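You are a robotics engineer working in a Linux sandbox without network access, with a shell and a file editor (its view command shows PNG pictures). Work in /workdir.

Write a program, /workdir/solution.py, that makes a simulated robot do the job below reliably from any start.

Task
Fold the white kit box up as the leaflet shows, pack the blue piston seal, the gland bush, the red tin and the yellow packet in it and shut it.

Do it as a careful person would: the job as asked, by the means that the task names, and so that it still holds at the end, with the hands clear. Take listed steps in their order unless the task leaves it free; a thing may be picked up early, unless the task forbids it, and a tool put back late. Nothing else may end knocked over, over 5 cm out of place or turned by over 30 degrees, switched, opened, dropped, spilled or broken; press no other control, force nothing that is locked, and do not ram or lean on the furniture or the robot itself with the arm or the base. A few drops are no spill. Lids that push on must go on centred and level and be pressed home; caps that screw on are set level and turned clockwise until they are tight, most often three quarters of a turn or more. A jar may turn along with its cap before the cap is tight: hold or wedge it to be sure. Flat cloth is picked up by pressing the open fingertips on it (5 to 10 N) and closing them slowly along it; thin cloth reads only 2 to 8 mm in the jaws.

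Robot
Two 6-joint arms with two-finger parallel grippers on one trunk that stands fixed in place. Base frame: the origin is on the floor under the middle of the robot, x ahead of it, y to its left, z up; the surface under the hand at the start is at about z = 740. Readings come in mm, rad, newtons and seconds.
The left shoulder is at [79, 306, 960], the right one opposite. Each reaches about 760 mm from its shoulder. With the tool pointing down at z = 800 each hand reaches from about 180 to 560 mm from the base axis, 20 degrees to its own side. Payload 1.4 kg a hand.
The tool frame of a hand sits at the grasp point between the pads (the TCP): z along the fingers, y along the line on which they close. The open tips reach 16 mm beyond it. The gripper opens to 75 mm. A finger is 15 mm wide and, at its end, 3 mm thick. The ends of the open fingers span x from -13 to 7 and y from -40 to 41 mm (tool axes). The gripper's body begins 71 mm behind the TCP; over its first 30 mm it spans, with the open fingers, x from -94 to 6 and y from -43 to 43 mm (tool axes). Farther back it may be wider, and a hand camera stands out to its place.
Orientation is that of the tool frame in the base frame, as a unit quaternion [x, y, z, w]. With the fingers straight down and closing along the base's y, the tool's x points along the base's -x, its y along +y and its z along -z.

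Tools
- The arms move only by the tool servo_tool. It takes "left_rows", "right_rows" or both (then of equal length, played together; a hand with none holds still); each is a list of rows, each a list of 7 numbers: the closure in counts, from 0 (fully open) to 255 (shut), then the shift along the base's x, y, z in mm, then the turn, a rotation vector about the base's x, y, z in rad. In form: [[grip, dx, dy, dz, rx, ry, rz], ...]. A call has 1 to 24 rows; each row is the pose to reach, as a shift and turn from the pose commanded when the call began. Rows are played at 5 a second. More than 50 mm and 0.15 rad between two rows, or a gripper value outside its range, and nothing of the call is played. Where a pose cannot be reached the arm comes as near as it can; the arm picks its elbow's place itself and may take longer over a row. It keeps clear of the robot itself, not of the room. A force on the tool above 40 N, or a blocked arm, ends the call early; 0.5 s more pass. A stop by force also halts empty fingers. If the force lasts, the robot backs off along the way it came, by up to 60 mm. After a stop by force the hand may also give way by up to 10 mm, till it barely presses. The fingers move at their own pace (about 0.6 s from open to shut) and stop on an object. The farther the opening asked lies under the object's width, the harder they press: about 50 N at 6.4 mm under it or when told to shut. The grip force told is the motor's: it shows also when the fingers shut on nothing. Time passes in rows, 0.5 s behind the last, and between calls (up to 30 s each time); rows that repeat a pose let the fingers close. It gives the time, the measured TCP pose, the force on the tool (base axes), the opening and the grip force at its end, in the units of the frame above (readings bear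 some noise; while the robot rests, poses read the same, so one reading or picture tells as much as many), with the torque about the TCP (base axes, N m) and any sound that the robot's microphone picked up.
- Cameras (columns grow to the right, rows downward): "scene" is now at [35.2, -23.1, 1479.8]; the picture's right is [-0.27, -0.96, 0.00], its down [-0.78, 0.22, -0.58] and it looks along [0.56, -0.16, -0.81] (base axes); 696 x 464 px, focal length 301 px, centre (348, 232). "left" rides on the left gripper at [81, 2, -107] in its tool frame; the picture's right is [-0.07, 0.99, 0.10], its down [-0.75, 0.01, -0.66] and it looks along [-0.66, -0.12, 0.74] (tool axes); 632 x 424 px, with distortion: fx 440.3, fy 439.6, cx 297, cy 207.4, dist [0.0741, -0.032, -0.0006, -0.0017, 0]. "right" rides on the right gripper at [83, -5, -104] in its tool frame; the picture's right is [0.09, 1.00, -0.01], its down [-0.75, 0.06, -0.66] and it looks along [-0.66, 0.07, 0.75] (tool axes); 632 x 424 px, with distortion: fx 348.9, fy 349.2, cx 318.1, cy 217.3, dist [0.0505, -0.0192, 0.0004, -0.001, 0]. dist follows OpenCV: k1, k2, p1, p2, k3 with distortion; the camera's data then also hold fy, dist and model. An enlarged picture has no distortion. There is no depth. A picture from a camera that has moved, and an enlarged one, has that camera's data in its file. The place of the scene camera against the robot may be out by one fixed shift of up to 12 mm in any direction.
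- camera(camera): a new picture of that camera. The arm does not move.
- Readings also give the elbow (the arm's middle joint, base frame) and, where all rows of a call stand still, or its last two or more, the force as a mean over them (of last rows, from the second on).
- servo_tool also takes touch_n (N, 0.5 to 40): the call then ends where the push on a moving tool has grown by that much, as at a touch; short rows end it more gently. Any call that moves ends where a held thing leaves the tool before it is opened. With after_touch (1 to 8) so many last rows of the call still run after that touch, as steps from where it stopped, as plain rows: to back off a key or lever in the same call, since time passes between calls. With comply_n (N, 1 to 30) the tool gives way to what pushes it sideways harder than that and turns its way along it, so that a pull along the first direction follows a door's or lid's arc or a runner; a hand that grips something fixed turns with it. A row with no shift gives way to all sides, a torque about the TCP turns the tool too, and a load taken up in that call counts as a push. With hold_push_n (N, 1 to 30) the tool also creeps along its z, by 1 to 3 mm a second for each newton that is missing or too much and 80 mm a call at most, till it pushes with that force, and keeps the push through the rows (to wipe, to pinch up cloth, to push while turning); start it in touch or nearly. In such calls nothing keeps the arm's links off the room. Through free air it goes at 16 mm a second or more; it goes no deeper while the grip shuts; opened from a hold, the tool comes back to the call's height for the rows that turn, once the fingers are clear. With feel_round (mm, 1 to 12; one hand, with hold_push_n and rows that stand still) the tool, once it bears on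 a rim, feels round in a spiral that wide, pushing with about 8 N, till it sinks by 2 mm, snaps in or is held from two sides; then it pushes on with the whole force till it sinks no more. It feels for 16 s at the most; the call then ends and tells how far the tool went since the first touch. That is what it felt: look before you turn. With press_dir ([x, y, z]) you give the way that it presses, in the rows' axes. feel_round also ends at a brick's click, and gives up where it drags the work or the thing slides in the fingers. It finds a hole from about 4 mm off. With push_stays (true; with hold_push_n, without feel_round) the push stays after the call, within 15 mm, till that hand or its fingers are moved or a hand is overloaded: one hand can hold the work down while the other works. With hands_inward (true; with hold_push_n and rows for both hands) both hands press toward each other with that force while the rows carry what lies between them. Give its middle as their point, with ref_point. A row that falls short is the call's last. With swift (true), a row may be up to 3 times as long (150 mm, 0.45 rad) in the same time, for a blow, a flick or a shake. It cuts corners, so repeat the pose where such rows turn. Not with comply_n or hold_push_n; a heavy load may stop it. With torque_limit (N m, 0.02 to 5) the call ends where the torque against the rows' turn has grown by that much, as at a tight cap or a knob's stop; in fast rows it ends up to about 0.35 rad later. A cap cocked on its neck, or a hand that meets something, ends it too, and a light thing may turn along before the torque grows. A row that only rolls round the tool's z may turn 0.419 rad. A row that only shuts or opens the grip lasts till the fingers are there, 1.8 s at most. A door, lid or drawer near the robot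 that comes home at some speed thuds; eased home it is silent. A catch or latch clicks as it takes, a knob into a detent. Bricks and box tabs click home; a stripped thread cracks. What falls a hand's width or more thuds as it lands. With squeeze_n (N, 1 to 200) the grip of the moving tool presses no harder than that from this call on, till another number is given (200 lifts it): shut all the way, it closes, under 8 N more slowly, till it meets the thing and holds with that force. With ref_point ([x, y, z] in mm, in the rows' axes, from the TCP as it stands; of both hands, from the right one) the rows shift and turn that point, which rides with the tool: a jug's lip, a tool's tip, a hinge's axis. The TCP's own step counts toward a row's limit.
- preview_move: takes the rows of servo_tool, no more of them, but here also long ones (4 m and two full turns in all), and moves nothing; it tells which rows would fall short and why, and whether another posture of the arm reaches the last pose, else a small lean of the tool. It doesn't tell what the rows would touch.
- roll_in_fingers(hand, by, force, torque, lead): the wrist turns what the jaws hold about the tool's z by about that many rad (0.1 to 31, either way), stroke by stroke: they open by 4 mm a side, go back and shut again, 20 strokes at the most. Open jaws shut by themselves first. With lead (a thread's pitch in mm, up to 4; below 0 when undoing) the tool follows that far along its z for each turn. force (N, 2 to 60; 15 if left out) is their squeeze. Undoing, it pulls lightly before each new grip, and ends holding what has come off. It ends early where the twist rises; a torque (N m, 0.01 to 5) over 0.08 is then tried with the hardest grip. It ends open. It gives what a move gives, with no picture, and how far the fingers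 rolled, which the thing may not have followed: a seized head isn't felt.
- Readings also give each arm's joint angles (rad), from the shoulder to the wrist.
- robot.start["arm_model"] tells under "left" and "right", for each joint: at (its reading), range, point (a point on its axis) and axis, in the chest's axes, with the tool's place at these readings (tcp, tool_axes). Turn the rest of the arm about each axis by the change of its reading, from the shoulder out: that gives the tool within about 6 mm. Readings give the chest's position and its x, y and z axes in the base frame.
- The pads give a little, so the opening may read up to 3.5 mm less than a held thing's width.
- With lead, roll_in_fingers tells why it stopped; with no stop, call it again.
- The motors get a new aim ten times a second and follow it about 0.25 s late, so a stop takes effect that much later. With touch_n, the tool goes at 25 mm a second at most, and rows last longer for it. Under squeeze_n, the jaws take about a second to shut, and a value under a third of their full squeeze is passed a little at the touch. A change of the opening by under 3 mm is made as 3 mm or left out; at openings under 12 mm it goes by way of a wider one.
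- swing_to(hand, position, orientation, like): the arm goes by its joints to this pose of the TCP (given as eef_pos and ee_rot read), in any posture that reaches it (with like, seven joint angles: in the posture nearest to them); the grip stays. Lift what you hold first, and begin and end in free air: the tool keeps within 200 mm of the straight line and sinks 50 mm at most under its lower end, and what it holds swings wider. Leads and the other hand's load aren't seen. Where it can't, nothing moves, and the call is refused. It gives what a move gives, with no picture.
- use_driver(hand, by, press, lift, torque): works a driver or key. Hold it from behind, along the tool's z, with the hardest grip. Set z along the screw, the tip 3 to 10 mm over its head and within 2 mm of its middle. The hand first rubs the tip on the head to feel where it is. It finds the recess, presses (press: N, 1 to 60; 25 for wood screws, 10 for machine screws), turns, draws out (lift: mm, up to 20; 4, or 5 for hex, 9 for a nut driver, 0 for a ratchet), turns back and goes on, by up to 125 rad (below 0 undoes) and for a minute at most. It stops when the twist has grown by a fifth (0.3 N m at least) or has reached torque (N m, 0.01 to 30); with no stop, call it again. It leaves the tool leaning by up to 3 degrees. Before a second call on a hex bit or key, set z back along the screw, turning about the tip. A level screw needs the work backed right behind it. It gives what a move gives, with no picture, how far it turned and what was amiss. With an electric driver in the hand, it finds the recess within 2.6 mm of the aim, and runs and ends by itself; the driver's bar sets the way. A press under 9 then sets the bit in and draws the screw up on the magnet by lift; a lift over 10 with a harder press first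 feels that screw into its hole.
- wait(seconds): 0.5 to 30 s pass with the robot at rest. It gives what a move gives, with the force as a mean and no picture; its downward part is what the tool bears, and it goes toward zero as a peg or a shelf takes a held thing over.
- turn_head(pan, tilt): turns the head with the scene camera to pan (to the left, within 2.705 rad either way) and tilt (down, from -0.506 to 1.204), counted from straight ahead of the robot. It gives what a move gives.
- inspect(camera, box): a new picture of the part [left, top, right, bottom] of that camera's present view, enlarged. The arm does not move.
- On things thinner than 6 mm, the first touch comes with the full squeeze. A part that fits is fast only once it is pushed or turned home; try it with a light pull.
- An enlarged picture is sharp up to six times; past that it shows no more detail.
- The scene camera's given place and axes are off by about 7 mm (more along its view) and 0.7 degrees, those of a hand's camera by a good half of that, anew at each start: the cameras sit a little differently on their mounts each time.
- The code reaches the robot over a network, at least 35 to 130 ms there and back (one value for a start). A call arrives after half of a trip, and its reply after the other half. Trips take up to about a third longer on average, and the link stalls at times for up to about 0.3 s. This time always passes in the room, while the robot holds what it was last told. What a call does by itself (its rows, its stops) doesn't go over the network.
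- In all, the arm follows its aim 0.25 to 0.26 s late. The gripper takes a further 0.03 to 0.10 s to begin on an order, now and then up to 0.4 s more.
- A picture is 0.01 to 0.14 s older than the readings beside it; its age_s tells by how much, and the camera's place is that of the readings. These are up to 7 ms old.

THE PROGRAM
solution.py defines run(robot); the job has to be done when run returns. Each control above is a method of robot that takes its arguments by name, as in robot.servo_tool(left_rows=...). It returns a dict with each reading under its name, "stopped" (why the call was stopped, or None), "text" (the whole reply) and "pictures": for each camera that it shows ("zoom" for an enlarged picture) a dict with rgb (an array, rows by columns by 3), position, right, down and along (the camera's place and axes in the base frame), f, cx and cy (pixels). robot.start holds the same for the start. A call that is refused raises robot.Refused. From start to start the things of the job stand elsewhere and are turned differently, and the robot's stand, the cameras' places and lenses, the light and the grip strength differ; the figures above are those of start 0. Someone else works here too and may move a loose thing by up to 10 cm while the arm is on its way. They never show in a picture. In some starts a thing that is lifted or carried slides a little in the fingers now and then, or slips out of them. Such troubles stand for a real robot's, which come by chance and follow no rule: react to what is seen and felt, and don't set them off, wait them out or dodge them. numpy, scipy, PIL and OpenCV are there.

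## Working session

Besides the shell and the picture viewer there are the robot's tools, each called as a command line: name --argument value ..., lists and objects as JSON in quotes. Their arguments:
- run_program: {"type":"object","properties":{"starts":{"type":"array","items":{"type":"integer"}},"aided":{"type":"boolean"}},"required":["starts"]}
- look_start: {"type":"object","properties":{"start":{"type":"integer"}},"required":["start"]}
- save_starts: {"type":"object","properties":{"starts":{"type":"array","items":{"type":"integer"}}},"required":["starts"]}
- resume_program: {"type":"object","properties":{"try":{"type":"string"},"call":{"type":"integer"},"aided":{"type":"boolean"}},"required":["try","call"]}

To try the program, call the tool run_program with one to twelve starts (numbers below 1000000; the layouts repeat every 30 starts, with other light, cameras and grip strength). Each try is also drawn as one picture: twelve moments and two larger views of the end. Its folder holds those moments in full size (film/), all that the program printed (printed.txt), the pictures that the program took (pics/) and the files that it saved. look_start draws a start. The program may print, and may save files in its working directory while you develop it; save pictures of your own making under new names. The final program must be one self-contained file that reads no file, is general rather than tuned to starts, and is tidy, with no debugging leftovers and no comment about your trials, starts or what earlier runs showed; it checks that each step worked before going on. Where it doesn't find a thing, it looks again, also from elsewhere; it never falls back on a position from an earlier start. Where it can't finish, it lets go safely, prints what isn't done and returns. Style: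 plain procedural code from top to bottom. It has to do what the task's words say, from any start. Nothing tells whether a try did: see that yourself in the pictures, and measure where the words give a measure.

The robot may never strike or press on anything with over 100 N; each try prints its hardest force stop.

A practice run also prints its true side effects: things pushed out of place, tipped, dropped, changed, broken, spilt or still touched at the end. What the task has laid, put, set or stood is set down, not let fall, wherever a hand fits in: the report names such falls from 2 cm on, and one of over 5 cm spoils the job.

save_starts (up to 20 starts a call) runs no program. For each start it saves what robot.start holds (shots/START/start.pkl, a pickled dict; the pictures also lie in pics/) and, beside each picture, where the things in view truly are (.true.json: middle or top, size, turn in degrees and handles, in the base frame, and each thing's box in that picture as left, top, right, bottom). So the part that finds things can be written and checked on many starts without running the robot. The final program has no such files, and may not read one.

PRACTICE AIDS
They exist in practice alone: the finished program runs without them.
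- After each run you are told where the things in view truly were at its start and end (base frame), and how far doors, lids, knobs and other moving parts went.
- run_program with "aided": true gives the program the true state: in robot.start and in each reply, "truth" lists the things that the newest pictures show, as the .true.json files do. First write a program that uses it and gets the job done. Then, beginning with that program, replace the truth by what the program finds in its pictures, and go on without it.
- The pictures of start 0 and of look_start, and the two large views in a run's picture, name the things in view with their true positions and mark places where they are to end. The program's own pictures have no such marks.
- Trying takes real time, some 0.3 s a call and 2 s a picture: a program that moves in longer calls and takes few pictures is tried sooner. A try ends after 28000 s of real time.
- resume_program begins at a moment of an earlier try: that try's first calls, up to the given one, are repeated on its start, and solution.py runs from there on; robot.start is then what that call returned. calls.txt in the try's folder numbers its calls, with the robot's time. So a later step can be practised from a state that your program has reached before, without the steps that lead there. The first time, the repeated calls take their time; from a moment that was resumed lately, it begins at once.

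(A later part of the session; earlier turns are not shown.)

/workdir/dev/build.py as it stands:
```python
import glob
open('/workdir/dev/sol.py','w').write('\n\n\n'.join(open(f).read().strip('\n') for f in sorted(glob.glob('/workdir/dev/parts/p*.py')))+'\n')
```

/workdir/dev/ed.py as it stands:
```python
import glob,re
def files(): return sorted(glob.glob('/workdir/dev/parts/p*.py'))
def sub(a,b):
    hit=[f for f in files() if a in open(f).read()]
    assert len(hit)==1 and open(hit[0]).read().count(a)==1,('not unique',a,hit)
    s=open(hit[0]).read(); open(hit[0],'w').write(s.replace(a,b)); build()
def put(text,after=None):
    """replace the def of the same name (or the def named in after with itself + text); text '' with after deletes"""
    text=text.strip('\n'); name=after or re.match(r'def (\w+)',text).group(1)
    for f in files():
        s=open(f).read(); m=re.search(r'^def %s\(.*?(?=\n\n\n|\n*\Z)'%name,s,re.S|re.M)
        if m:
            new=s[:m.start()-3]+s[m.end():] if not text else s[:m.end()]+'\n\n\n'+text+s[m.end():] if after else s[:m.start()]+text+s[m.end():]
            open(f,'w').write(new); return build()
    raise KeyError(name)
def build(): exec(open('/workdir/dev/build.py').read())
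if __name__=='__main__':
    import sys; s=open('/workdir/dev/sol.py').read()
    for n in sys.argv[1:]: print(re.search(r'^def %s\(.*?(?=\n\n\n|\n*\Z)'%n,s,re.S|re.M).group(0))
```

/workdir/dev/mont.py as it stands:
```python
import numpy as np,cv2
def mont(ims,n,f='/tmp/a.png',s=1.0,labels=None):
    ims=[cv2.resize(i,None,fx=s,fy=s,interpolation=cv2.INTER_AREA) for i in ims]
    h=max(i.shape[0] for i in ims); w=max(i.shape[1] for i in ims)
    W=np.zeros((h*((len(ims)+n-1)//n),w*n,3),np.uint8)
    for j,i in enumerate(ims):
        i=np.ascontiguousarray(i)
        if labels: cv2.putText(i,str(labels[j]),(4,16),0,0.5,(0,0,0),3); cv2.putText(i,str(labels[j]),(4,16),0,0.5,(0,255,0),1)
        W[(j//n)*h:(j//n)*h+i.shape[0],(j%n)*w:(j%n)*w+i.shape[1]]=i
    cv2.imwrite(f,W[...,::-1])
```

```bash
cd /workdir && python3 dev/ed.py lift_edge lift_side put_side_up put_front_up 2>/dev/null || (cd dev && python3 ed.py lift_edge lift_side put_side_up put_front_up)
```

```text
def lift_edge(s, crease, out, length, camera, fold, inward, lean=0):
    """Break a crease: press an open finger against the panel's cut edge and wipe that upward, step by step.

    Gives the angle reached, or None if the edge slipped off. Even then it stays a little raised, and holds better
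    the next time.
    """
    def arc(a):
        return cs(a) * out + sn(a) * Z

    out = along(*out)
    R = axes(-arc(81) - sn(lean) * along(*camera), along(*camera))
    edge = at(*crease) - 22 * arc(-9) + length * arc(fold) - min(8, length * sn(fold)) * Z
    down = 3 * (length * sn(fold) < 8) * Z
    go(s, *rise(s), *[(edge + 11 * out + z * Z, R, 44) for z in (75, 20, 12, 6)], (edge + 7 * out, R),
       (edge + 7 * out, R, 44, -down))
    go(s, (edge, R, 44, -down - inward * arc(fold)))
    origin, upward = np.r_[tip_now(s)[:2], edge[2] + 2] - length * arc(fold), 180 / length
    for _ in range(20):
        go(s, (origin + length * arc(fold), R, 44, upward * arc(fold + 90) - inward * arc(fold)), ramp=8)
        way = tip_now(s) - origin
        before, fold = fold, deg(np.arctan2(way[2], way @ out))
        upward += 1.5 * (length * sn(fold - before) < 3)
        if norm(way) < length - 12:
            return None
        if fold > 38:
            return fold
def lift_side(s, inward):
    pin(-s, -s * 15, 0, 26, out=38, ahead=8, turn=10, brace=(s * 4, 0))
    lift_edge(s, (s * 86.5, 0, 0), (s, 0, 0), 44.5, (0, -1, 0), angle(("side", s)), inward)
    tip, R = tip_now(s), aim(s)[1]
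    go(s, (tip + along(s * 5, 0, 0), R), (at(s * 130, 0, 50), R), ramp=6)
def put_side_up(s):
    side = "side", s
    for inward in (10, 12, 8, 14) * 3:
        if angle(side) < 11:
            attempt(lift_side, s, inward)
            look((side, -2, 60), hands=[s])
        else:
            attempt(fold_side, s)
            look((side, 10, 130), (("front ear", s), -70, 30), (("back ear", s), -70, 30), hands=[s])
        if angle(side) > 74:
            return
    raise Stuck(f"the {HAND[s]} side does not stay up")
def put_front_up(s):
    """Break the front wall's lower and upper crease, in the order in which they give, and raise it."""
    for tries, inward in enumerate((11, 12, 13, 12, 14, 15) * 3):
        if max(map(angle, FRONT)) < 5 and front_room(S.x[:3]) < min(12 + 8 * tries, 32):
            attempt(leave_edge)
            look_at_front(s, ("front", -2, 55))
        if angle("top") + angle("inner") > 14:
            attempt(raise_front, s)
            look_at_front(s, ("front", 0, 80), ("top", 0, 55))
        else:
            attempt(crease_top, s) if angle("front") > 33 else attempt(lift_front, s, inward)
            look_at_front(s, ("front", -2, 55), ("top", -2, 55))
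        if angle("top") + angle("inner") > 14 and angle("front") > 28:
            return
    raise Stuck("the front wall does not stay up")
```

```bash
cd /workdir && cat runs/139_start243/printed.txt | tail -30; ls runs/139_start243; wc -l runs/139_start243/calls.txt; ls runs/139_start243/pics | grep png | tr '\n' ' '; cat dev/hh.py; cat dev/res.py; cat dev/pm.py
```

```text
lift_side: stopped in row 1 (left hand): the arm was blocked; the commanded pose is now the measured one
Gave up because the left side does not stay up. Not done: fold the box, pack the blue piston seal, pack the gland bush, pack the red tin, pack the yellow packet, shut the box.
calls.txt
film
film.png
pics
printed.txt
solution.py
417 runs/139_start243/calls.txt
000_left.png 000_right.png 000_scene.png 004_scene.png 005_zoom.png 006_scene.png 011_left.png 012_right.png 016_left.png 017_right.png 020_left.png 021_right.png 032_right.png 077_left.png 123_left.png 129_left.png 184_scene.png 185_zoom.png 199_scene.png 200_zoom.png 212_scene.png 213_zoom.png 220_left.png 221_right.png 225_left.png 226_right.png 229_left.png 230_right.png 233_left.png 234_right.png 238_left.png 239_right.png 242_left.png 243_right.png 258_zoom.png 271_zoom.png 272_left.png 288_zoom.png 289_left.png 301_zoom.png 302_left.png 318_zoom.png 319_left.png 330_zoom.png 331_left.png 345_zoom.png 346_left.png 360_zoom.png 361_left.png 374_zoom.png 375_left.png 389_zoom.png 390_left.png 406_zoom.png 407_left.png 418_zoom.png 419_left.png 437_zoom.png 438_left.png """hh.py run start a b : readings of calls a..b in box frame (or base with -b)"""
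import sys,pickle; sys.path.insert(0,'/workdir/dev')
import dv,sol,numpy as np
from sol import *
a=sys.argv[1:]; dv.load(int(a[0]),a[1]); lo,hi=int(a[2]),int(a[3])
ks=[k for k in dv.D.states if k<=lo]
if ks: vars(S).update(pickle.loads(dv.D.states[max(ks)])[0])
for n,st,r in pickle.load(open(dv.D.dir+'/hist.pkl','rb')):
    dv.truth(r); t=dv.tr()
    if lo<=n<=hi:
        ks=[k for k in dv.D.states if k<n]
        if ks: vars(S).update(pickle.loads(dv.D.states[max(ks)])[0])
        S.reply=r; o=[]
        for s in HAND:
            if '-'+HAND[-s][0] in a: continue
            tip,R,_=true_pose(s,read_joints(s)); F=np.array(r[HAND[s]+'_wrist_force'])
            if '-b' in a: tip=tip-S.x[3]*Z
            else: tip=(tip-at(0,0,0))@spin(S.x[2]); F=F@spin(S.x[2])
            o.append('%s%s F%s g%.0f'%(HAND[s][0],tip.round().astype(int),F.round().astype(int),gap(s))+(' h%.0f ty%.1f'%(bearing_of(-R[:,0]),deg(R[2,1])) if '-b' in a else '')+(' q%s'%deg(read_joints(s)).round().astype(int) if '-q' in a else ''))
        print(n,[x for x in st if x not in('go','move','attempt')][-1:][0] if st else '',*o,t)
"""res.py run_start call 'code' : write a resume wrapper"""
import sys
open('/workdir/solution.py','w').write(f"""import sys; sys.path.insert(0,'/workdir/dev')
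import sol,dv
from dv import *
def run(robot): main(robot,go,('{sys.argv[1]}',{sys.argv[2]}))
def go():
    table_hooks(); fold_hooks(); lift_hooks(); exec({sys.argv[3]!r},vars(sol))
""")
"""pm.py run_start cols scale name... : montage of a run's pictures (f:NN for film)"""
import sys,glob,cv2
sys.path.insert(0,'/workdir/dev')
from mont import mont
d='/workdir/runs/'+sys.argv[1]
fs=[glob.glob(d+'/film/'+n[2:]+'*')[0] if n[:2]=='f:' else glob.glob(d+'/pics/'+n+'*.png')[0] for n in sys.argv[4:]]
mont([cv2.resize(cv2.imread(f)[...,::-1],(632,424),interpolation=cv2.INTER_AREA) for f in fs],int(sys.argv[2]),s=float(sys.argv[3]),labels=sys.argv[4:])
```

```bash
cd /workdir && sed -n 1,420p solution.py
```

```text
"""Fold the flat kit box, pack the four parts in it and shut it.

Lengths are in mm, forces in N and fold angles in degrees. A hand is named by
its side s: -1 is left, +1 is right. The box frame has its origin under the
middle of the floor panel, x to the right, y toward the lid and z up.
"""
import re
from itertools import product
from types import SimpleNamespace

import cv2
import numpy as np
from scipy.ndimage import binary_fill_holes, distance_transform_edt, label, map_coordinates
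from scipy.optimize import linear_sum_assignment, lsq_linear
from scipy.spatial.transform import Rotation

S = SimpleNamespace()  # all that is known about the robot and the work
HAND = {-1: "left", 1: "right"}
Z = np.array([0, 0, 1.0])
rad, deg, norm = np.radians, np.degrees, np.linalg.norm


class Stuck(Exception):
    """A step could not be done."""


# ---------------------------------------------------------------- geometry


def sn(a):
    return np.sin(rad(a))


def cs(a):
    return np.cos(rad(a))


def wrap(a):
    return (a + 180) % 360 - 180


def unit(v):
    v = np.asarray(v, float)
    return v / (norm(v, axis=-1, keepdims=True) + 1e-12)


def bearing_of(v):
    return deg(np.arctan2(v[1], v[0]))


def rot(v):
    """The rotation matrix of a rotation vector (rad)."""
    return cv2.Rodrigues(np.array(v, float))[0]


def rotvec(R):
    return Rotation.from_matrix(R).as_rotvec()


def spin(a):
    return rot([0, 0, rad(a)])


def axes(z, x):
    """Tool axes with z as given and x as near to the given way as can be."""
    z = unit(z)
    x = unit(np.array(x, float) - z * (z @ x))
    return np.c_[x, np.cross(z, x), z]


def about(point, turn):
    """The 4 x 4 motion that turns about a point (rotation vector in degrees)."""
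    M = np.eye(4)
    M[:3, :3] = rot(rad(turn))
    M[:3, 3] = point - M[:3, :3] @ point
    return M


def apply(M, p):
    return np.asarray(p, float) @ M[:3, :3].T + M[:3, 3]


# ---------------------------------------------------------------- the box

CARD = 1.4  # half the card's thickness


def mirrored(half):
    return half + [(-x, y) for x, y in half[::-1]]


def make_panels():
    """name: (parent, point on the crease, crease axis, outline when flat)"""
    panels = {
        "floor": (None, None, None, mirrored([(86.5, -74), (86.5, 74)])),
        "front": ("floor", (0, -74), (-1, 0), mirrored([(87.4, -119), (87.4, -79), (86, -74)])),
        "top": ("front", (0, -119), (-1, 0), mirrored([(83.1, -125.9), (83.1, -119)])),
        "inner": ("top", (0, -125.9), (-1, 0), mirrored(
            [(29.7, -167.5), (32, -170.5), (62.6, -170.5), (64.6, -167.5), (80.3, -167.5), (83.1, -125.9)])),
        "back": ("floor", (0, 74), (1, 0), mirrored([(86, 74), (86, 119.1)])),
        "lid": ("back", (0, 119.1), (1, 0), mirrored([(82.1, 119.1), (82.1, 256.4), (76.8, 257.6)])),
        "flap": ("lid", (0, 257.6), (1, 0), mirrored([(76.8, 257.6), (65.2, 293.1)])),
    }
    for s in (-1, 1):
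        for name, parent, point, axis, outline in [
            ("side", "floor", (s * 86.5, 0), (0, -s), [(86.5, -70.8), (130.6, -70.8), (130.6, 70.8), (86.5, 70.8)]),
            ("front ear", ("side", s), (0, -70.8), (-1, 0),
             [(89.2, -70.8), (89.2, -128.3), (118.8, -128.3), (128.7, -108.3), (128.7, -70.8)]),
            ("back ear", ("side", s), (0, 70.8), (1, 0),
             [(128.7, 70.8), (128.7, 103), (118.8, 123), (89.2, 123), (89.2, 70.8)]),
            ("wing", "lid", (s * 82.1, 0), (0, -s),
             [(82.1, 125), (88.9, 126.8), (97.6, 132.6), (108.6, 146.8), (118.3, 165.5), (118.3, 235.7),
              (82.1, 249.6)]),
        ]:
            panels[name, s] = (parent, point, axis, [(s * x, y) for x, y in outline][::s])
    return panels


PANELS = make_panels()
NAMES = list(PANELS)

# What is estimated from the pictures lies in one vector, S.x: the box's x, y and
# yaw, the table's height, how far the tray is rocked back, the fold angles, the
# error of the scene camera and, for each arm, the errors of its joints (0:6),
# of its stand (6:11) and of its camera's mount (11:17), and its sag (17:20).
TABLE, ROCK = 3, 4
FOLD = {name: 4 + i for i, name in enumerate(NAMES)}
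UPRIGHT = [FOLD[name] for name in NAMES if isinstance(name, tuple)]  # folds that spring back to upright at most
SCENE = slice(19, 25)
ARM = {-1: slice(25, 45), 1: slice(45, 65)}
SPREAD = np.r_[0, 0, 0, 10, np.zeros(15), [9] * 3, [.7] * 3,
               ([2.5] * 6 + [8, 8, 3, .3, .3] + [4] * 3 + [.5] * 3 + [1] * 3) * 2]


def box_frame(x):
    M = np.eye(4)
    M[:3, :3] = spin(x[2])
    M[:3, 3] = x[0], x[1], x[TABLE]
    return M


def panel_frames(x):
    """For each panel, the motion from the flat blank to where it is."""
    F = [box_frame(x) @ about([0, 74, CARD], [-x[ROCK], 0, 0])]
    for name in NAMES[1:]:
        parent, point, axis, _ = PANELS[name]
        F.append(F[NAMES.index(parent)] @ about([*point, CARD], np.array([*axis, 0]) * x[FOLD[name]]))
    return np.array(F)


def angle(name):
    return S.x[FOLD[name]]


def at(*p):
    """A point of the box frame in the base frame."""
    return apply(box_frame(S.x), p)


def along(*v):
    """A direction of the box frame in the base frame."""
    return spin(S.x[2]) @ np.array(v, float)


def tool(z, x=(0, -1, 0)):
    """Tool axes given in the box frame."""
    return spin(S.x[2]) @ axes(z, x)


# ---------------------------------------------------------------- the arms

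JOINTS = [0, 1, 3, 4, 5, 6]
TIP = np.array([0, 0, 16.0])  # the fingertips in the tool frame
STIFFNESS = np.array([80, 80, 80, 10, 10, 10]) * 1e3  # of the joints, N mm / rad
MARGINS = rad([[3, 3, 22, 3, 3, 3], [-3] * 6])  # kept from the joints' limits
LAG = np.array([4, 13, 11, 7, 7, 8]) * 1e-3  # by how much friction keeps a joint back, rad


def arm_model(start, s):
    m, chest = start["arm_model"][HAND[s]], np.array(start["chest position"])
    return dict(at=np.array(m["at"])[JOINTS], range=np.array(m["range"])[JOINTS].T,
                point=np.array(m["point"])[JOINTS] + chest, axis=unit(np.array(m["axis"])[JOINTS]),
                tcp=m["tcp"] + chest, R=Rotation.from_matrix(np.array(m["tool_axes"]).T).as_matrix())


def forward(s, q):
    """The TCP, the tool's axes and each joint's point and axis at these joint angles."""
    m, R, t, points, lines = S.model[s], np.eye(3), np.zeros(3), [], []
    for point, axis, a in zip(m["point"], m["axis"], q - m["at"]):
        points.append(R @ point + t)
        lines.append(R @ axis)
        R = R @ rot(axis * a)
        t = points[-1] - R @ point
    return R @ m["tcp"] + t, R @ m["R"], np.array(points), np.array(lines)


def inverse(s, p, R, q, limits=(-9, 9)):
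    """Joint angles near q that bring the fingertips exactly, and the tool's axes nearly, to a pose of the TCP."""
    for k in range(60):
        p0, R0, points, lines = forward(s, q)
        weight = 200 if k < 8 else 25
        e = np.r_[p - p0 + (R - R0) @ TIP, weight * rotvec(R @ R0.T)]
        J = np.c_[np.cross(lines, p0 + R0 @ TIP - points), weight * lines]
        step, low, high = np.linalg.solve(J @ J.T + 25 * np.eye(6), J @ e), limits[0] - q, limits[1] - q
        if ((step < low) | (step > high)).any():
            step = lsq_linear(np.vstack([J.T, 5 * np.eye(6)]), np.r_[e, np.zeros(6)], (low, high), "bvls").x
        if abs(e).max() < .02 or k > 8 and abs(step).max() < 1e-4:
            break
        q = np.clip(q + step * min(1, .3 / (abs(step).max() + 1e-9)), *limits)
    return q, norm(e[:3]), deg(norm(e[3:]) / weight)


def stand(s, x):
    """Where the arm's stand truly is, as a motion from where it is said to be."""
    c = x[ARM[s]]
    M = about(S.model[s]["point"][0], [c[9], c[10], 0])
    M[:3, 3] += c[6:9]
    return M


def joint_errors(s, q, x):
    c = x[ARM[s]]
    p, R, points, lines = forward(s, q)
    lever = (np.cross(p + R @ [-40, 0, -130] - points, -Z) * lines).sum(1) / 300
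    return rad(c[:6] + lever * c[[17, 17, 18, 19, 19, 19]])


def true_pose(s, q, x=None):
    """The fingertips, the tool's axes and the joints as they truly lie at these joint readings."""
    x = S.x if x is None else x
    M = stand(s, x)
    p, R, points, _ = forward(s, q + joint_errors(s, q, x))
    return apply(M, p + R @ TIP), M[:3, :3] @ R, apply(M, points)


def true_inverse(s, tip, R, q):
    """The joint readings for a true pose, and by how many degrees the tool has to lean away from it."""
    M, limits = np.linalg.inv(stand(s, S.x)), S.model[s]["range"] + MARGINS
    for _ in range(2):
        errors = joint_errors(s, q, S.x)
        q, miss, lean = inverse(s, apply(M, tip - R @ TIP), M[:3, :3] @ R, q + errors, limits + errors)
        q = q - errors
    return q, lean if miss < 4 else 180


def read_pose(s):
    return np.array(S.reply[HAND[s] + "_eef_pos"]), Rotation.from_quat(S.reply[HAND[s] + "_ee_rot"]).as_matrix()


def read_joints(s):
    return inverse(s, *read_pose(s), np.array(S.reply[HAND[s] + "_joint angles"])[JOINTS])[0]


def gap(s):
    return S.reply[HAND[s] + "_finger_gap"]


def tip_now(s):
    return true_pose(s, read_joints(s))[0]


def aim(s):
    return true_pose(s, S.arm[s]["q"])[:2]


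def tip_jacobian(s, q):
    p, R, points, lines = forward(s, q)
    return np.cross(lines, p + R @ TIP - points)


def stiffness(s):
    J = tip_jacobian(s, S.arm[s]["q"])
    return np.linalg.inv(J.T @ (J / STIFFNESS[:, None]))


def push_now(s):
    """The force with which the fingertips press, from how far they trail their command."""
    return S.arm[s]["push"] + stiffness(s) @ (aim(s)[0] - tip_now(s))


def call(name, **arguments):
    reply = getattr(S.robot, name)(**arguments)
    if "left_eef_pos" in reply:
        S.reply = reply
        S.clicks += sum(line.count("click") for line in reply["text"].split("\n") if "heard" in line)
    return reply


def plan(paths, speed, ramp):
    """Each arm's state at every row along paths of (tip, tool axes[, opening[, push]])."""
    here = {s: (*aim(s), S.arm[s]["gap"], S.arm[s]["push"]) for s in paths}
    state, rows = S.arm, []
    for k in range(max(map(len, paths.values()))):
        there, n = {}, 1
        for s, path in paths.items():
            tip, R, opening, push = (*path[min(k, len(path) - 1)], None, None)[:4]
            a = here[s]
            b = there[s] = tip, R, a[2] if opening is None else opening, 0 * Z if push is None else push
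            n = max(n, norm(b[0] - a[0]) / speed, norm(rotvec(R @ a[1].T)) / .13, norm(b[3] - a[3]) / ramp)
        for u in np.linspace(0, 1, int(np.ceil(n - .01)) + 1)[1:]:
            state = dict(state)
            for s, old in state.items():
                q, opening, push = old["q"], old["gap"], old["push"]
                if s in paths:
                    a, b = here[s], there[s]
                    tip, opening, push = (a[j] + (b[j] - a[j]) * u for j in (0, 2, 3))
                    q, lean = true_inverse(s, tip, rot(u * rotvec(b[1] @ a[1].T)) @ a[1], q)
                    if lean > 30:
                        raise Stuck(f"the {HAND[s]} hand cannot reach {tip.round()}")
                lag = np.clip(old["lag"] + 2 * (q - old["q"]), -LAG, LAG)
                low, high = S.model[s]["range"]
                command = np.clip(q + lag + tip_jacobian(s, q) @ push / STIFFNESS, low + .04, high - .04)
                state[s] = dict(q=q, lag=lag, gap=opening, push=push, command=forward(s, command)[:2])
            rows.append(state)
        here = there
    return rows


def make_rows(states, hands):
    """The arguments of one call that plays the first states, and for each row the number of its state."""
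    rows, index = {s: [] for s in hands}, []
    last = {s: S.arm[s]["command"] for s in hands}
    for j, state in enumerate(states):
        step = {s: (state[s]["command"][0] - last[s][0], rotvec(state[s]["command"][1] @ last[s][1].T)) for s in hands}
        n = int(max(max(norm(d) / 48, norm(w) / .135) for d, w in step.values())) + 1
        if index and (len(index) + n > 24 or max(norm(r[-1][4:]) for r in rows.values()) > 1.4):
            break
        for s in hands:
            p, R = S.arm[s]["command"]
            for u in np.linspace(0, 1, n + 1)[1:]:
                rows[s].append([round(255 * (1 - state[s]["gap"] / 75))] + np.r_[
                    last[s][0] + u * step[s][0] - p, rotvec(rot(u * step[s][1]) @ last[s][1] @ R.T)].tolist())
            last[s] = state[s]["command"]
        index += [j] * n
    return {HAND[s] + "_rows": r for s, r in rows.items()}, index


def command_afresh(s):
    """After a stop, the pose that rows count from is known only roughly; this pins it down again."""
    p, R = S.arm[s]["command"]
    S.unsure.discard(s)
    call("swing_to", hand=HAND[s], position=p.tolist(), orientation=Rotation.from_matrix(R).as_quat().tolist())


def move(paths, speed=40, ramp=3, **options):
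    """Play the hands' paths together, leaving out a few rows if need be; speed is in mm a row, ramp in N a row."""
    states, hands, stops, left_out = plan(paths, speed, ramp), list(paths), 0, 0
    at_rest = {s: read_pose(s) for s in HAND if s not in paths}
    while states:
        rows, index = make_rows(states, hands)
        short = re.search(r"row (\d+): ([^;]*)", call("preview_move", **rows)["text"])
        if short:
            del states[index[int(short.group(1)) - 1]]
            left_out += 1
            if left_out > 5:
                raise Stuck(short.group(2))
            continue
        stopped = call("servo_tool", **rows, **options)["stopped"]
        row = re.search(r"row (\d+)", stopped or "")
        j = index[min(len(index), int(row.group(1))) - 1] if row else index[-1]
        S.arm, states = {s: dict(a) for s, a in states[j].items()}, states[j + (not stopped):]
        if stopped:
            hands, stops, options, S.unsure = list(HAND), stops + 1, {}, set(HAND)
            for s in HAND:
                S.arm[s]["command"] = at_rest.get(s, read_pose(s))
            stuck = "left the tool" not in stopped or stops > 5
            for s in HAND if stuck else at_rest if stops == 3 else ():
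                S.arm[s].update(q=read_joints(s), push=0 * Z)
                states = [{**state, s: S.arm[s]} for state in states]
            if stuck:
                raise Stuck(stopped)
    for s in S.unsure & set(paths):
        if S.arm[s]["gap"] > 70 and aim(s)[0][2] > S.x[TABLE] + 60:
            command_afresh(s)


def go(s, *path, **options):
    move({s: path}, **options)


def rise(s, height=75, opening=None):
    """Waypoints that take the push off and lift the hand."""
    tip, R = aim(s)
    return [(tip, R, opening), (np.r_[tip[:2], max(tip[2], S.x[TABLE] + height)], R)]


# ---------------------------------------------------------------- seeing the box


def make_edges():
    """Points along all panel borders: panel, x, y, direction (2), and the crease's index in S.x (0: a cut edge)."""
    rows, labels = [], np.full((480, 280), -1, np.int16)
    for i, (name, (_, _, _, outline)) in enumerate(PANELS.items()):
        corners = np.array(outline, float)
        cv2.fillPoly(labels, [np.round(corners + [140, 180]).astype(np.int32)], i)
        for a, b in zip(corners, np.roll(corners, -1, 0)):
            crease = 0
            for other, (parent, point, axis, _) in PANELS.items():
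                if parent and name in (other, parent) and abs((np.array([a, b]) - point) @ axis[::-1]).max() < .1:
                    crease = FOLD[other]
            n = int(norm(b - a) / 4)
            rows += [(i, *(a + (b - a) * (k + .5) / n), *unit(b - a), crease) for k in range(n)]
    return np.array(rows), labels


EDGES, LABELS = make_edges()


def edge_points(x, eye):
    """Where the borders of the faces turned to the eye lie, their directions, and the way out of each face."""
    F = panel_frames(x)[EDGES[:, 0].astype(int)]
    P = np.einsum("nij,nj->ni", F[:, :3, :2], EDGES[:, 1:3]) + CARD * F[:, :3, 2] + F[:, :3, 3]
    D = np.einsum("nij,nj->ni", F[:, :3, :2], EDGES[:, 3:5])
    out = np.cross(D, F[:, :3, 2])
    face = np.sign(((eye - P) * F[:, :3, 2]).sum(1))[:, None]
    fold = np.clip(x[EDGES[:, 5].astype(int)] * (EDGES[:, 5] > 0) / 90, 0, 1)[:, None]
    return P + CARD * (face * F[:, :3, 2] - np.where(face > 0, 1, -.3) * fold * out), D, out


def arm_balls(s, q, own_camera=False):
```

```bash
cd /workdir && python3 dev/pm.py 139_start243 3 0.8 258_ 271_ 272_ 318_ 319_ 374_ 375_ 437_ 438_ && sed -n 225,275p runs/139_start243/calls.txt | cut -c1-200
```

```text
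225 187.5 s preview_move
226 189.7 s servo_tool
227 189.8 s preview_move
228 192.4 s servo_tool
229 192.6 s preview_move
230 194.8 s servo_tool
231 194.9 s preview_move
232 199.2 s servo_tool
233 199.3 s inspect
234 199.7 s preview_move
235 202.9 s servo_tool
236 203.0 s preview_move
237 204.3 s servo_tool
238 204.4 s preview_move
239 205.2 s servo_tool
240 205.3 s preview_move
241 206.1 s servo_tool
242 206.2 s preview_move
243 207.0 s servo_tool
244 207.1 s preview_move
245 208.7 s servo_tool
246 208.7 s inspect
247 208.8 s camera
248 209.7 s preview_move
249 212.1 s servo_tool
250 212.2 s preview_move
251 213.6 s servo_tool
252 213.7 s preview_move
253 214.5 s servo_tool
254 214.6 s preview_move
255 215.3 s servo_tool
256 215.4 s preview_move
257 216.2 s servo_tool
258 216.3 s preview_move
259 217.2 s servo_tool
260 217.3 s preview_move
261 219.1 s servo_tool
262 219.2 s inspect
263 219.2 s camera
264 220.2 s preview_move
265 222.6 s servo_tool
266 222.7 s preview_move
267 223.9 s servo_tool
268 224.0 s preview_move
269 225.0 s servo_tool
270 225.1 s preview_move
271 225.8 s servo_tool
272 225.9 s preview_move
273 227.5 s servo_tool
274 227.6 s inspect
275 227.7 s camera
```

View /workdir/runs/139_start243/film.png

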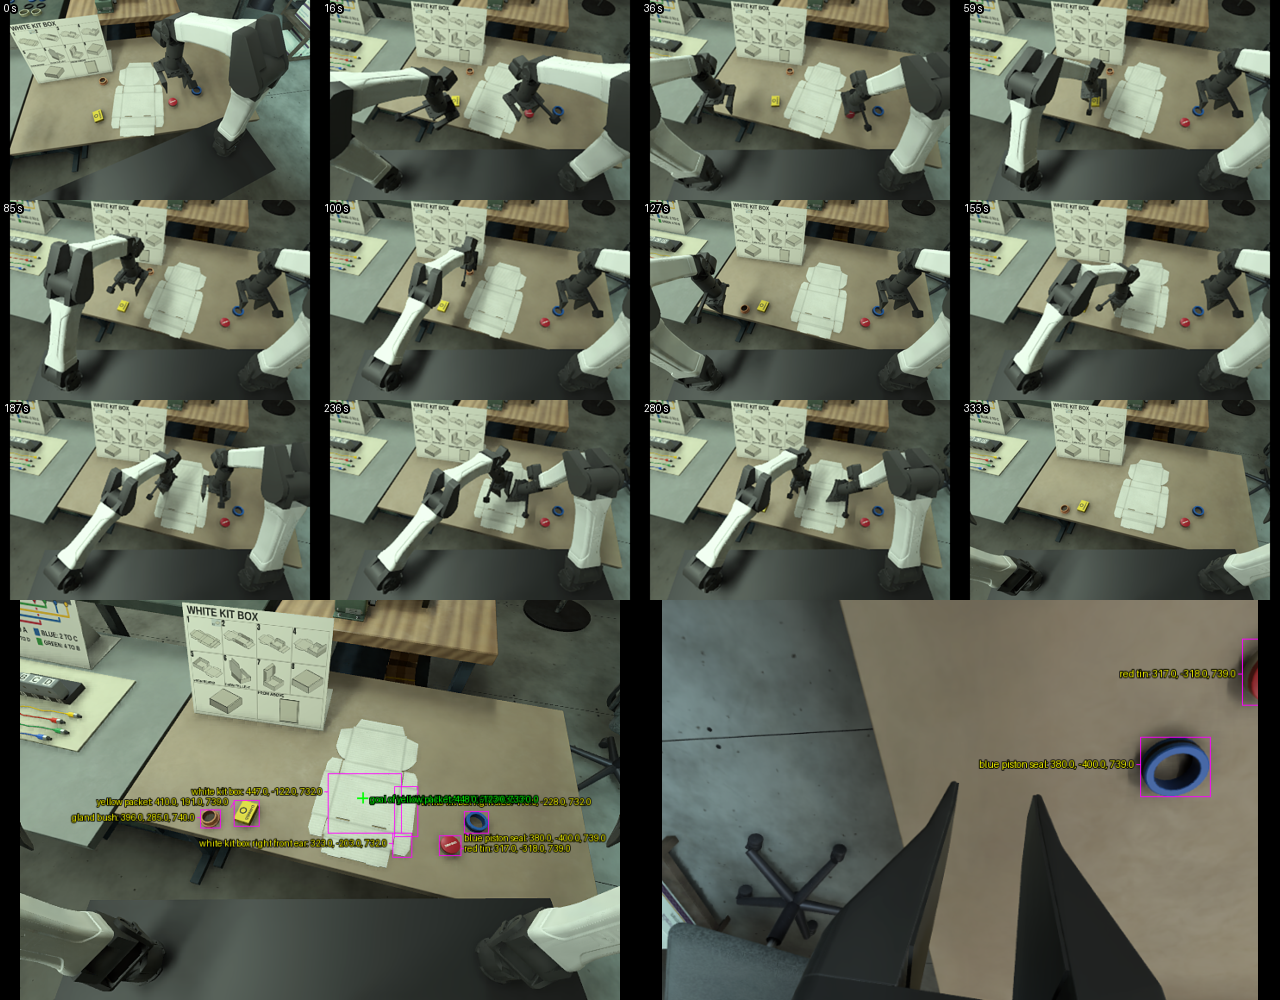

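View /tmp/a.png

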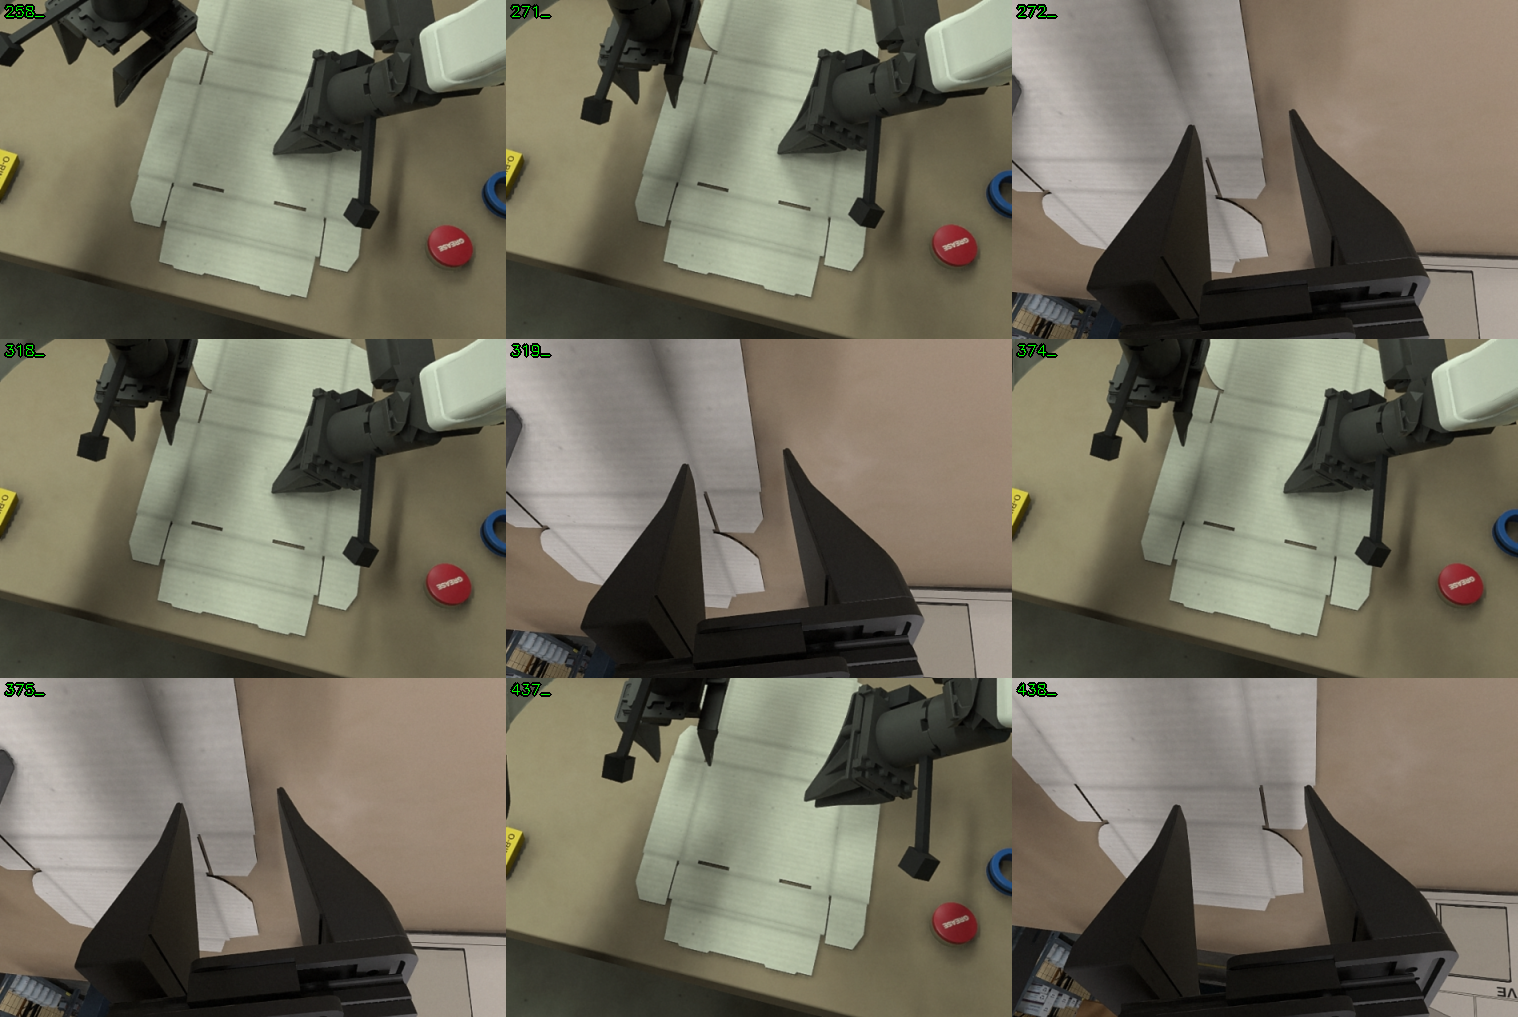

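```bash
cd /workdir && cat dev/dv.py; cat dev/full.py
```

```text
"""dev wrapper: logging, truth, state dumps"""
import sys,pickle,time,traceback,copy,os
import numpy as np
import sol
from sol import S
np.set_printoptions(precision=1,suppress=True,linewidth=220)
class D: n=0; T={}; fresh={}; views=[]; states={}; f=None; dry=False; last={}; pics=[]; hist=[]
SH={'left side':('side',-1),'right side':('side',1),'left front ear':('front ear',-1),'right front ear':('front ear',1),'left back ear':('back ear',-1),'right back ear':('back ear',1),'front wall':'front','wall top':'top','inner wall':'inner','back wall':'back','lid':'lid','left lid wing':('wing',-1),'right lid wing':('wing',1),'lid flap':'flap'}
AB=dict(zip(SH,'L R LF RF LB RB F T I B Lid LW RW Fl'.split()))
def log(*a): print(*a,file=D.f,flush=True)
def truth(r):
    for t in r.get('truth',[]): k=t['name'].replace('white kit box','').strip(); D.T[k]=t; D.fresh[k]=D.n
def dump(): return pickle.dumps(({k:(light(v) if k=='overview' else v) for k,v in vars(S).items() if k!='robot'},D.T))
def light(v): return {k:x for k,x in v.items() if k!='channels' and not isinstance(k,tuple)}
class Rob:
    def __init__(s,r): s.r=r; s.start=r.start; s.Refused=getattr(r,'Refused',Exception)
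    def __getattr__(s,name):
        def f(**k):
            D.n+=1; r=getattr(s.r,name)(**k); truth(r)
            if r['stopped']: log('STOP',D.n,r['stopped'][:110])
            if 'left_eef_pos' not in r and 'heard' in r['text']: log('HEARD',D.n,name)
            if name=='preview_move':
                if 'every row' not in r['text']: log('SHORT',D.n,[x.name for x in traceback.extract_stack() if x.filename.endswith('sol.py') and x.name not in('go','move','call')][-1:],r['text'][0],r['text'].split('(',1)[-1][:90])
            elif name not in('camera','inspect'):
                D.hist.append((D.n,[x.name for x in traceback.extract_stack() if x.filename.endswith(('sol.py','solution.py'))][1:-2],{a:b for a,b in r.items() if a not in('pictures','text')}))
                for l in r['text'].split('\n'):
                    if l and not l.startswith(('stopped','t:','left_','right_','chest','head','left joints allow','stops so far','right joints allow')): log('NOTE',D.n,l[:160])
            return r
        return f
def tr():
    if '' not in D.T: return ''
    b=D.T['']; return '%s %s'%([int(round(x)) for x in b['centre'][:2]+[b['yaw'],b['tilt']]],' '.join('%s%d'%(a,round(D.T[k]['now'])) for k,a in AB.items() if k in D.T and abs(D.T[k]['now']-D.last.get(k,0))>1.5 and not D.last.update({k:D.T[k]['now']})))
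def show(tag,hs=()):
    log(D.n,tag,'t%.0f'%S.reply['t'],tr(),*['| %s e%s F%s g%.0f'%(sol.HAND[s][0],((sol.tip_now(s)-sol.aim(s)[0])@sol.spin(S.x[2])).round().astype(int),(sol.push_now(s)@sol.spin(S.x[2])).round().astype(int),sol.gap(s)) for s in hs])
def hook(name,after=None,before=None):
    f=getattr(sol,name)
    def g(*a,**k):
        if before: before(*a,**k)
        r=f(*a,**k)
        if after: after(r,*a,**k)
        return r
    g.__name__=f.__name__; setattr(sol,name,g)
def keep(v,*a,**k):
    import cv2
    D.views.append(dict(light(v),rgb=cv2.imencode('.png',v['rgb'])[1],n=D.n,x=S.x.copy(),T=copy.deepcopy(D.T))); v['rec']=D.views[-1]
def fitted(r,views,*a,**k):
    for v in views:
        if 'rec' in v: v['rec'].update(fit=r[0].copy(),share=r[2])
    D.share=r[2]
def mark(*a,**k):
    o=getattr(S,'overview',None)
    if o: o.pop('rec',0)
    D.states.setdefault(D.n,dump())
def main(robot,go,state=None):
    D.f=open('log.txt','w'); t=time.time(); R=Rob(robot)
    hook('take',keep); hook('refine',fitted)
    if state:
        D.n=state[1]; s,D.T=pickle.loads(pickle.load(open(f'/workdir/runs/{state[0]}/states.pkl','rb'))[state[1]]); vars(S).update(s); S.robot=R
    else: sol.begin(R)
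    truth(robot.start)
    try: go()
    except sol.Stuck as e: log('STUCK',e,[x.name for x in traceback.extract_tb(e.__traceback__) if x.name!='g'][2:])
    except Exception as e: log('CRASH',repr(e)[:150],[(x.name,x.lineno) for x in traceback.extract_tb(e.__traceback__) if x.name!='g'][-3:])
    finally:
        mark(); show('end real%.0f'%(time.time()-t))
        for k in ('views','states','hist'): pickle.dump(getattr(D,k),open(k+'.pkl','wb'))
def load(run,start='*'):
    import glob,cv2
    d=glob.glob('/workdir/runs/%03d_start%s'%(run,start))[0]
    st=pickle.load(open(d+'/states.pkl','rb')); s,D.T=pickle.loads(st[max(st)]); vars(S).update(s); V=pickle.load(open(d+'/views.pkl','rb'))
    for v in V: v['rgb']=cv2.imdecode(v['rgb'],1)
    D.dir=d; D.states=st
    return V
def draw(v,x=None):
    import cv2
    x=v.get('fit',v['x']) if x is None else x; im=v['rgb'].copy(); eye,R=sol.camera_pose(v,x); k,P,n,c=sol.visible_edges(v,x,eye,R)
    for u,cr in zip(sol.project(v,eye,R,P),sol.EDGES[k,5]): cv2.circle(im,(int(u[0]+.5),int(u[1]+.5)),1,(0,0,255) if cr else (255,0,0),-1)
    return im
def tp(name):
    t=D.T.get(name); return np.array(t['centre'][:2]+[t['yaw']]) if t else np.zeros(3)
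def gauge():
    b=D.T.get(''); return S.x[:4]-(b['centre'][:2]+[b['yaw'],b['foot_top_z'][0]]) if b else S.x[:4]
def table_hooks():
    hook('steady',lambda r,v:None if r else log(D.n,'unsteady',v['side'],'%.2f'%D.share))
    hook('see_blank',lambda r:log(D.n,'blank %.2f'%D.share,S.x[:3]))
    hook('find_parts',lambda r,n:log(D.n,'place',S.place,[(k[0],(S.parts[k][:2]-tp(k)[:2]).round().tolist(),round(S.parts[k][-1],1).item()) for k in n]))
    hook('look_closely',lambda r,s,k:log(D.n,'close',k[0],S.parts[k][:2]-D.p[:2],S.parts[k][2:].round(2).tolist()),lambda s,k:setattr(D,'p',S.parts[k].copy()))
    hook('pick',lambda r,s,*a:show('pick',[s]))
    hook('put',lambda r,s,k,*a:log(D.n,'put',S.parts[k],tp(k)))
    hook('slide',lambda r,g,e:log(D.n,'slide',e and e[1],g[-1]))
    for n in ('make_room','calibrate'): hook(n,lambda r,n=n:(mark(),log(D.n,n,'t%.0f'%S.reply['t'],gauge())))
def look_after(r,*ch,**k):
    out=[]; bad=False; names=[c[0] for c in ch]
    for t,nm in SH.items():
        e=sol.angle(nm)
        if t in D.T and D.n-D.fresh.get(t,0)<3:
            v=D.T[t]['now']
            if nm in names or abs(e-v)>6: out.append('%s%d/%d'%(AB[t],round(e),round(v)))
            if D.fix and abs(e-v)>12: S.x[sol.FOLD[nm]]=v; out[-1]+='!'
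        elif nm in names: out.append('%s%d/?'%(AB[t],round(e)))
    log(D.n,'look t%.0f %.2f'%(S.reply['t'],D.share),gauge()[:3],*out,*(['rock%d/%d'%(S.x[4],D.T['']['tilt'])] if S.x[4] or D.T.get('',{}).get('tilt') else [])); mark()
D.fix=False
def fold_hooks():
    hook('look',look_after); sol.print=lambda *a:log('PRINT',*a)
    for n in ('crease_top','roll_front','tip_box','raise_lid','twist_wings','twist_flap','shut_lid'): hook(n,lambda r,s,*a,n=n:show(n,[s]))
D.looks=[]
_fh=fold_hooks
def fold_hooks():
    _fh(); hook('look',None,lambda *a,**k:(D.looks.append((D.n,a,k,S.x.copy())),pickle.dump(D.looks,open('looks.pkl','wb'))))
def lift_hooks():
    o=[]
    def rec(r,s,*p,**k):
        if len(p[-1])>3 and p[-1][2]==44: o.append('/'.join('%.0f'%D.T[n]['now'] for n in D.w if n in D.T))
    def pre(s,crease,*a,**k): D.w=['front wall','wall top','inner wall'] if crease[1] else [sol.HAND[s]+' side']; o.clear()
    hook('go',rec); hook("lift_edge",lambda r,*a,**k:log('LIFT',a[-1],*o[2:]),pre)
D.w=[]
import sys; sys.path.insert(0,'/workdir/dev')
import sol,dv
from dv import *
def run(robot): main(robot,go)
def go():
    table_hooks(); fold_hooks(); lift_hooks(); sol.run(S.robot)
```

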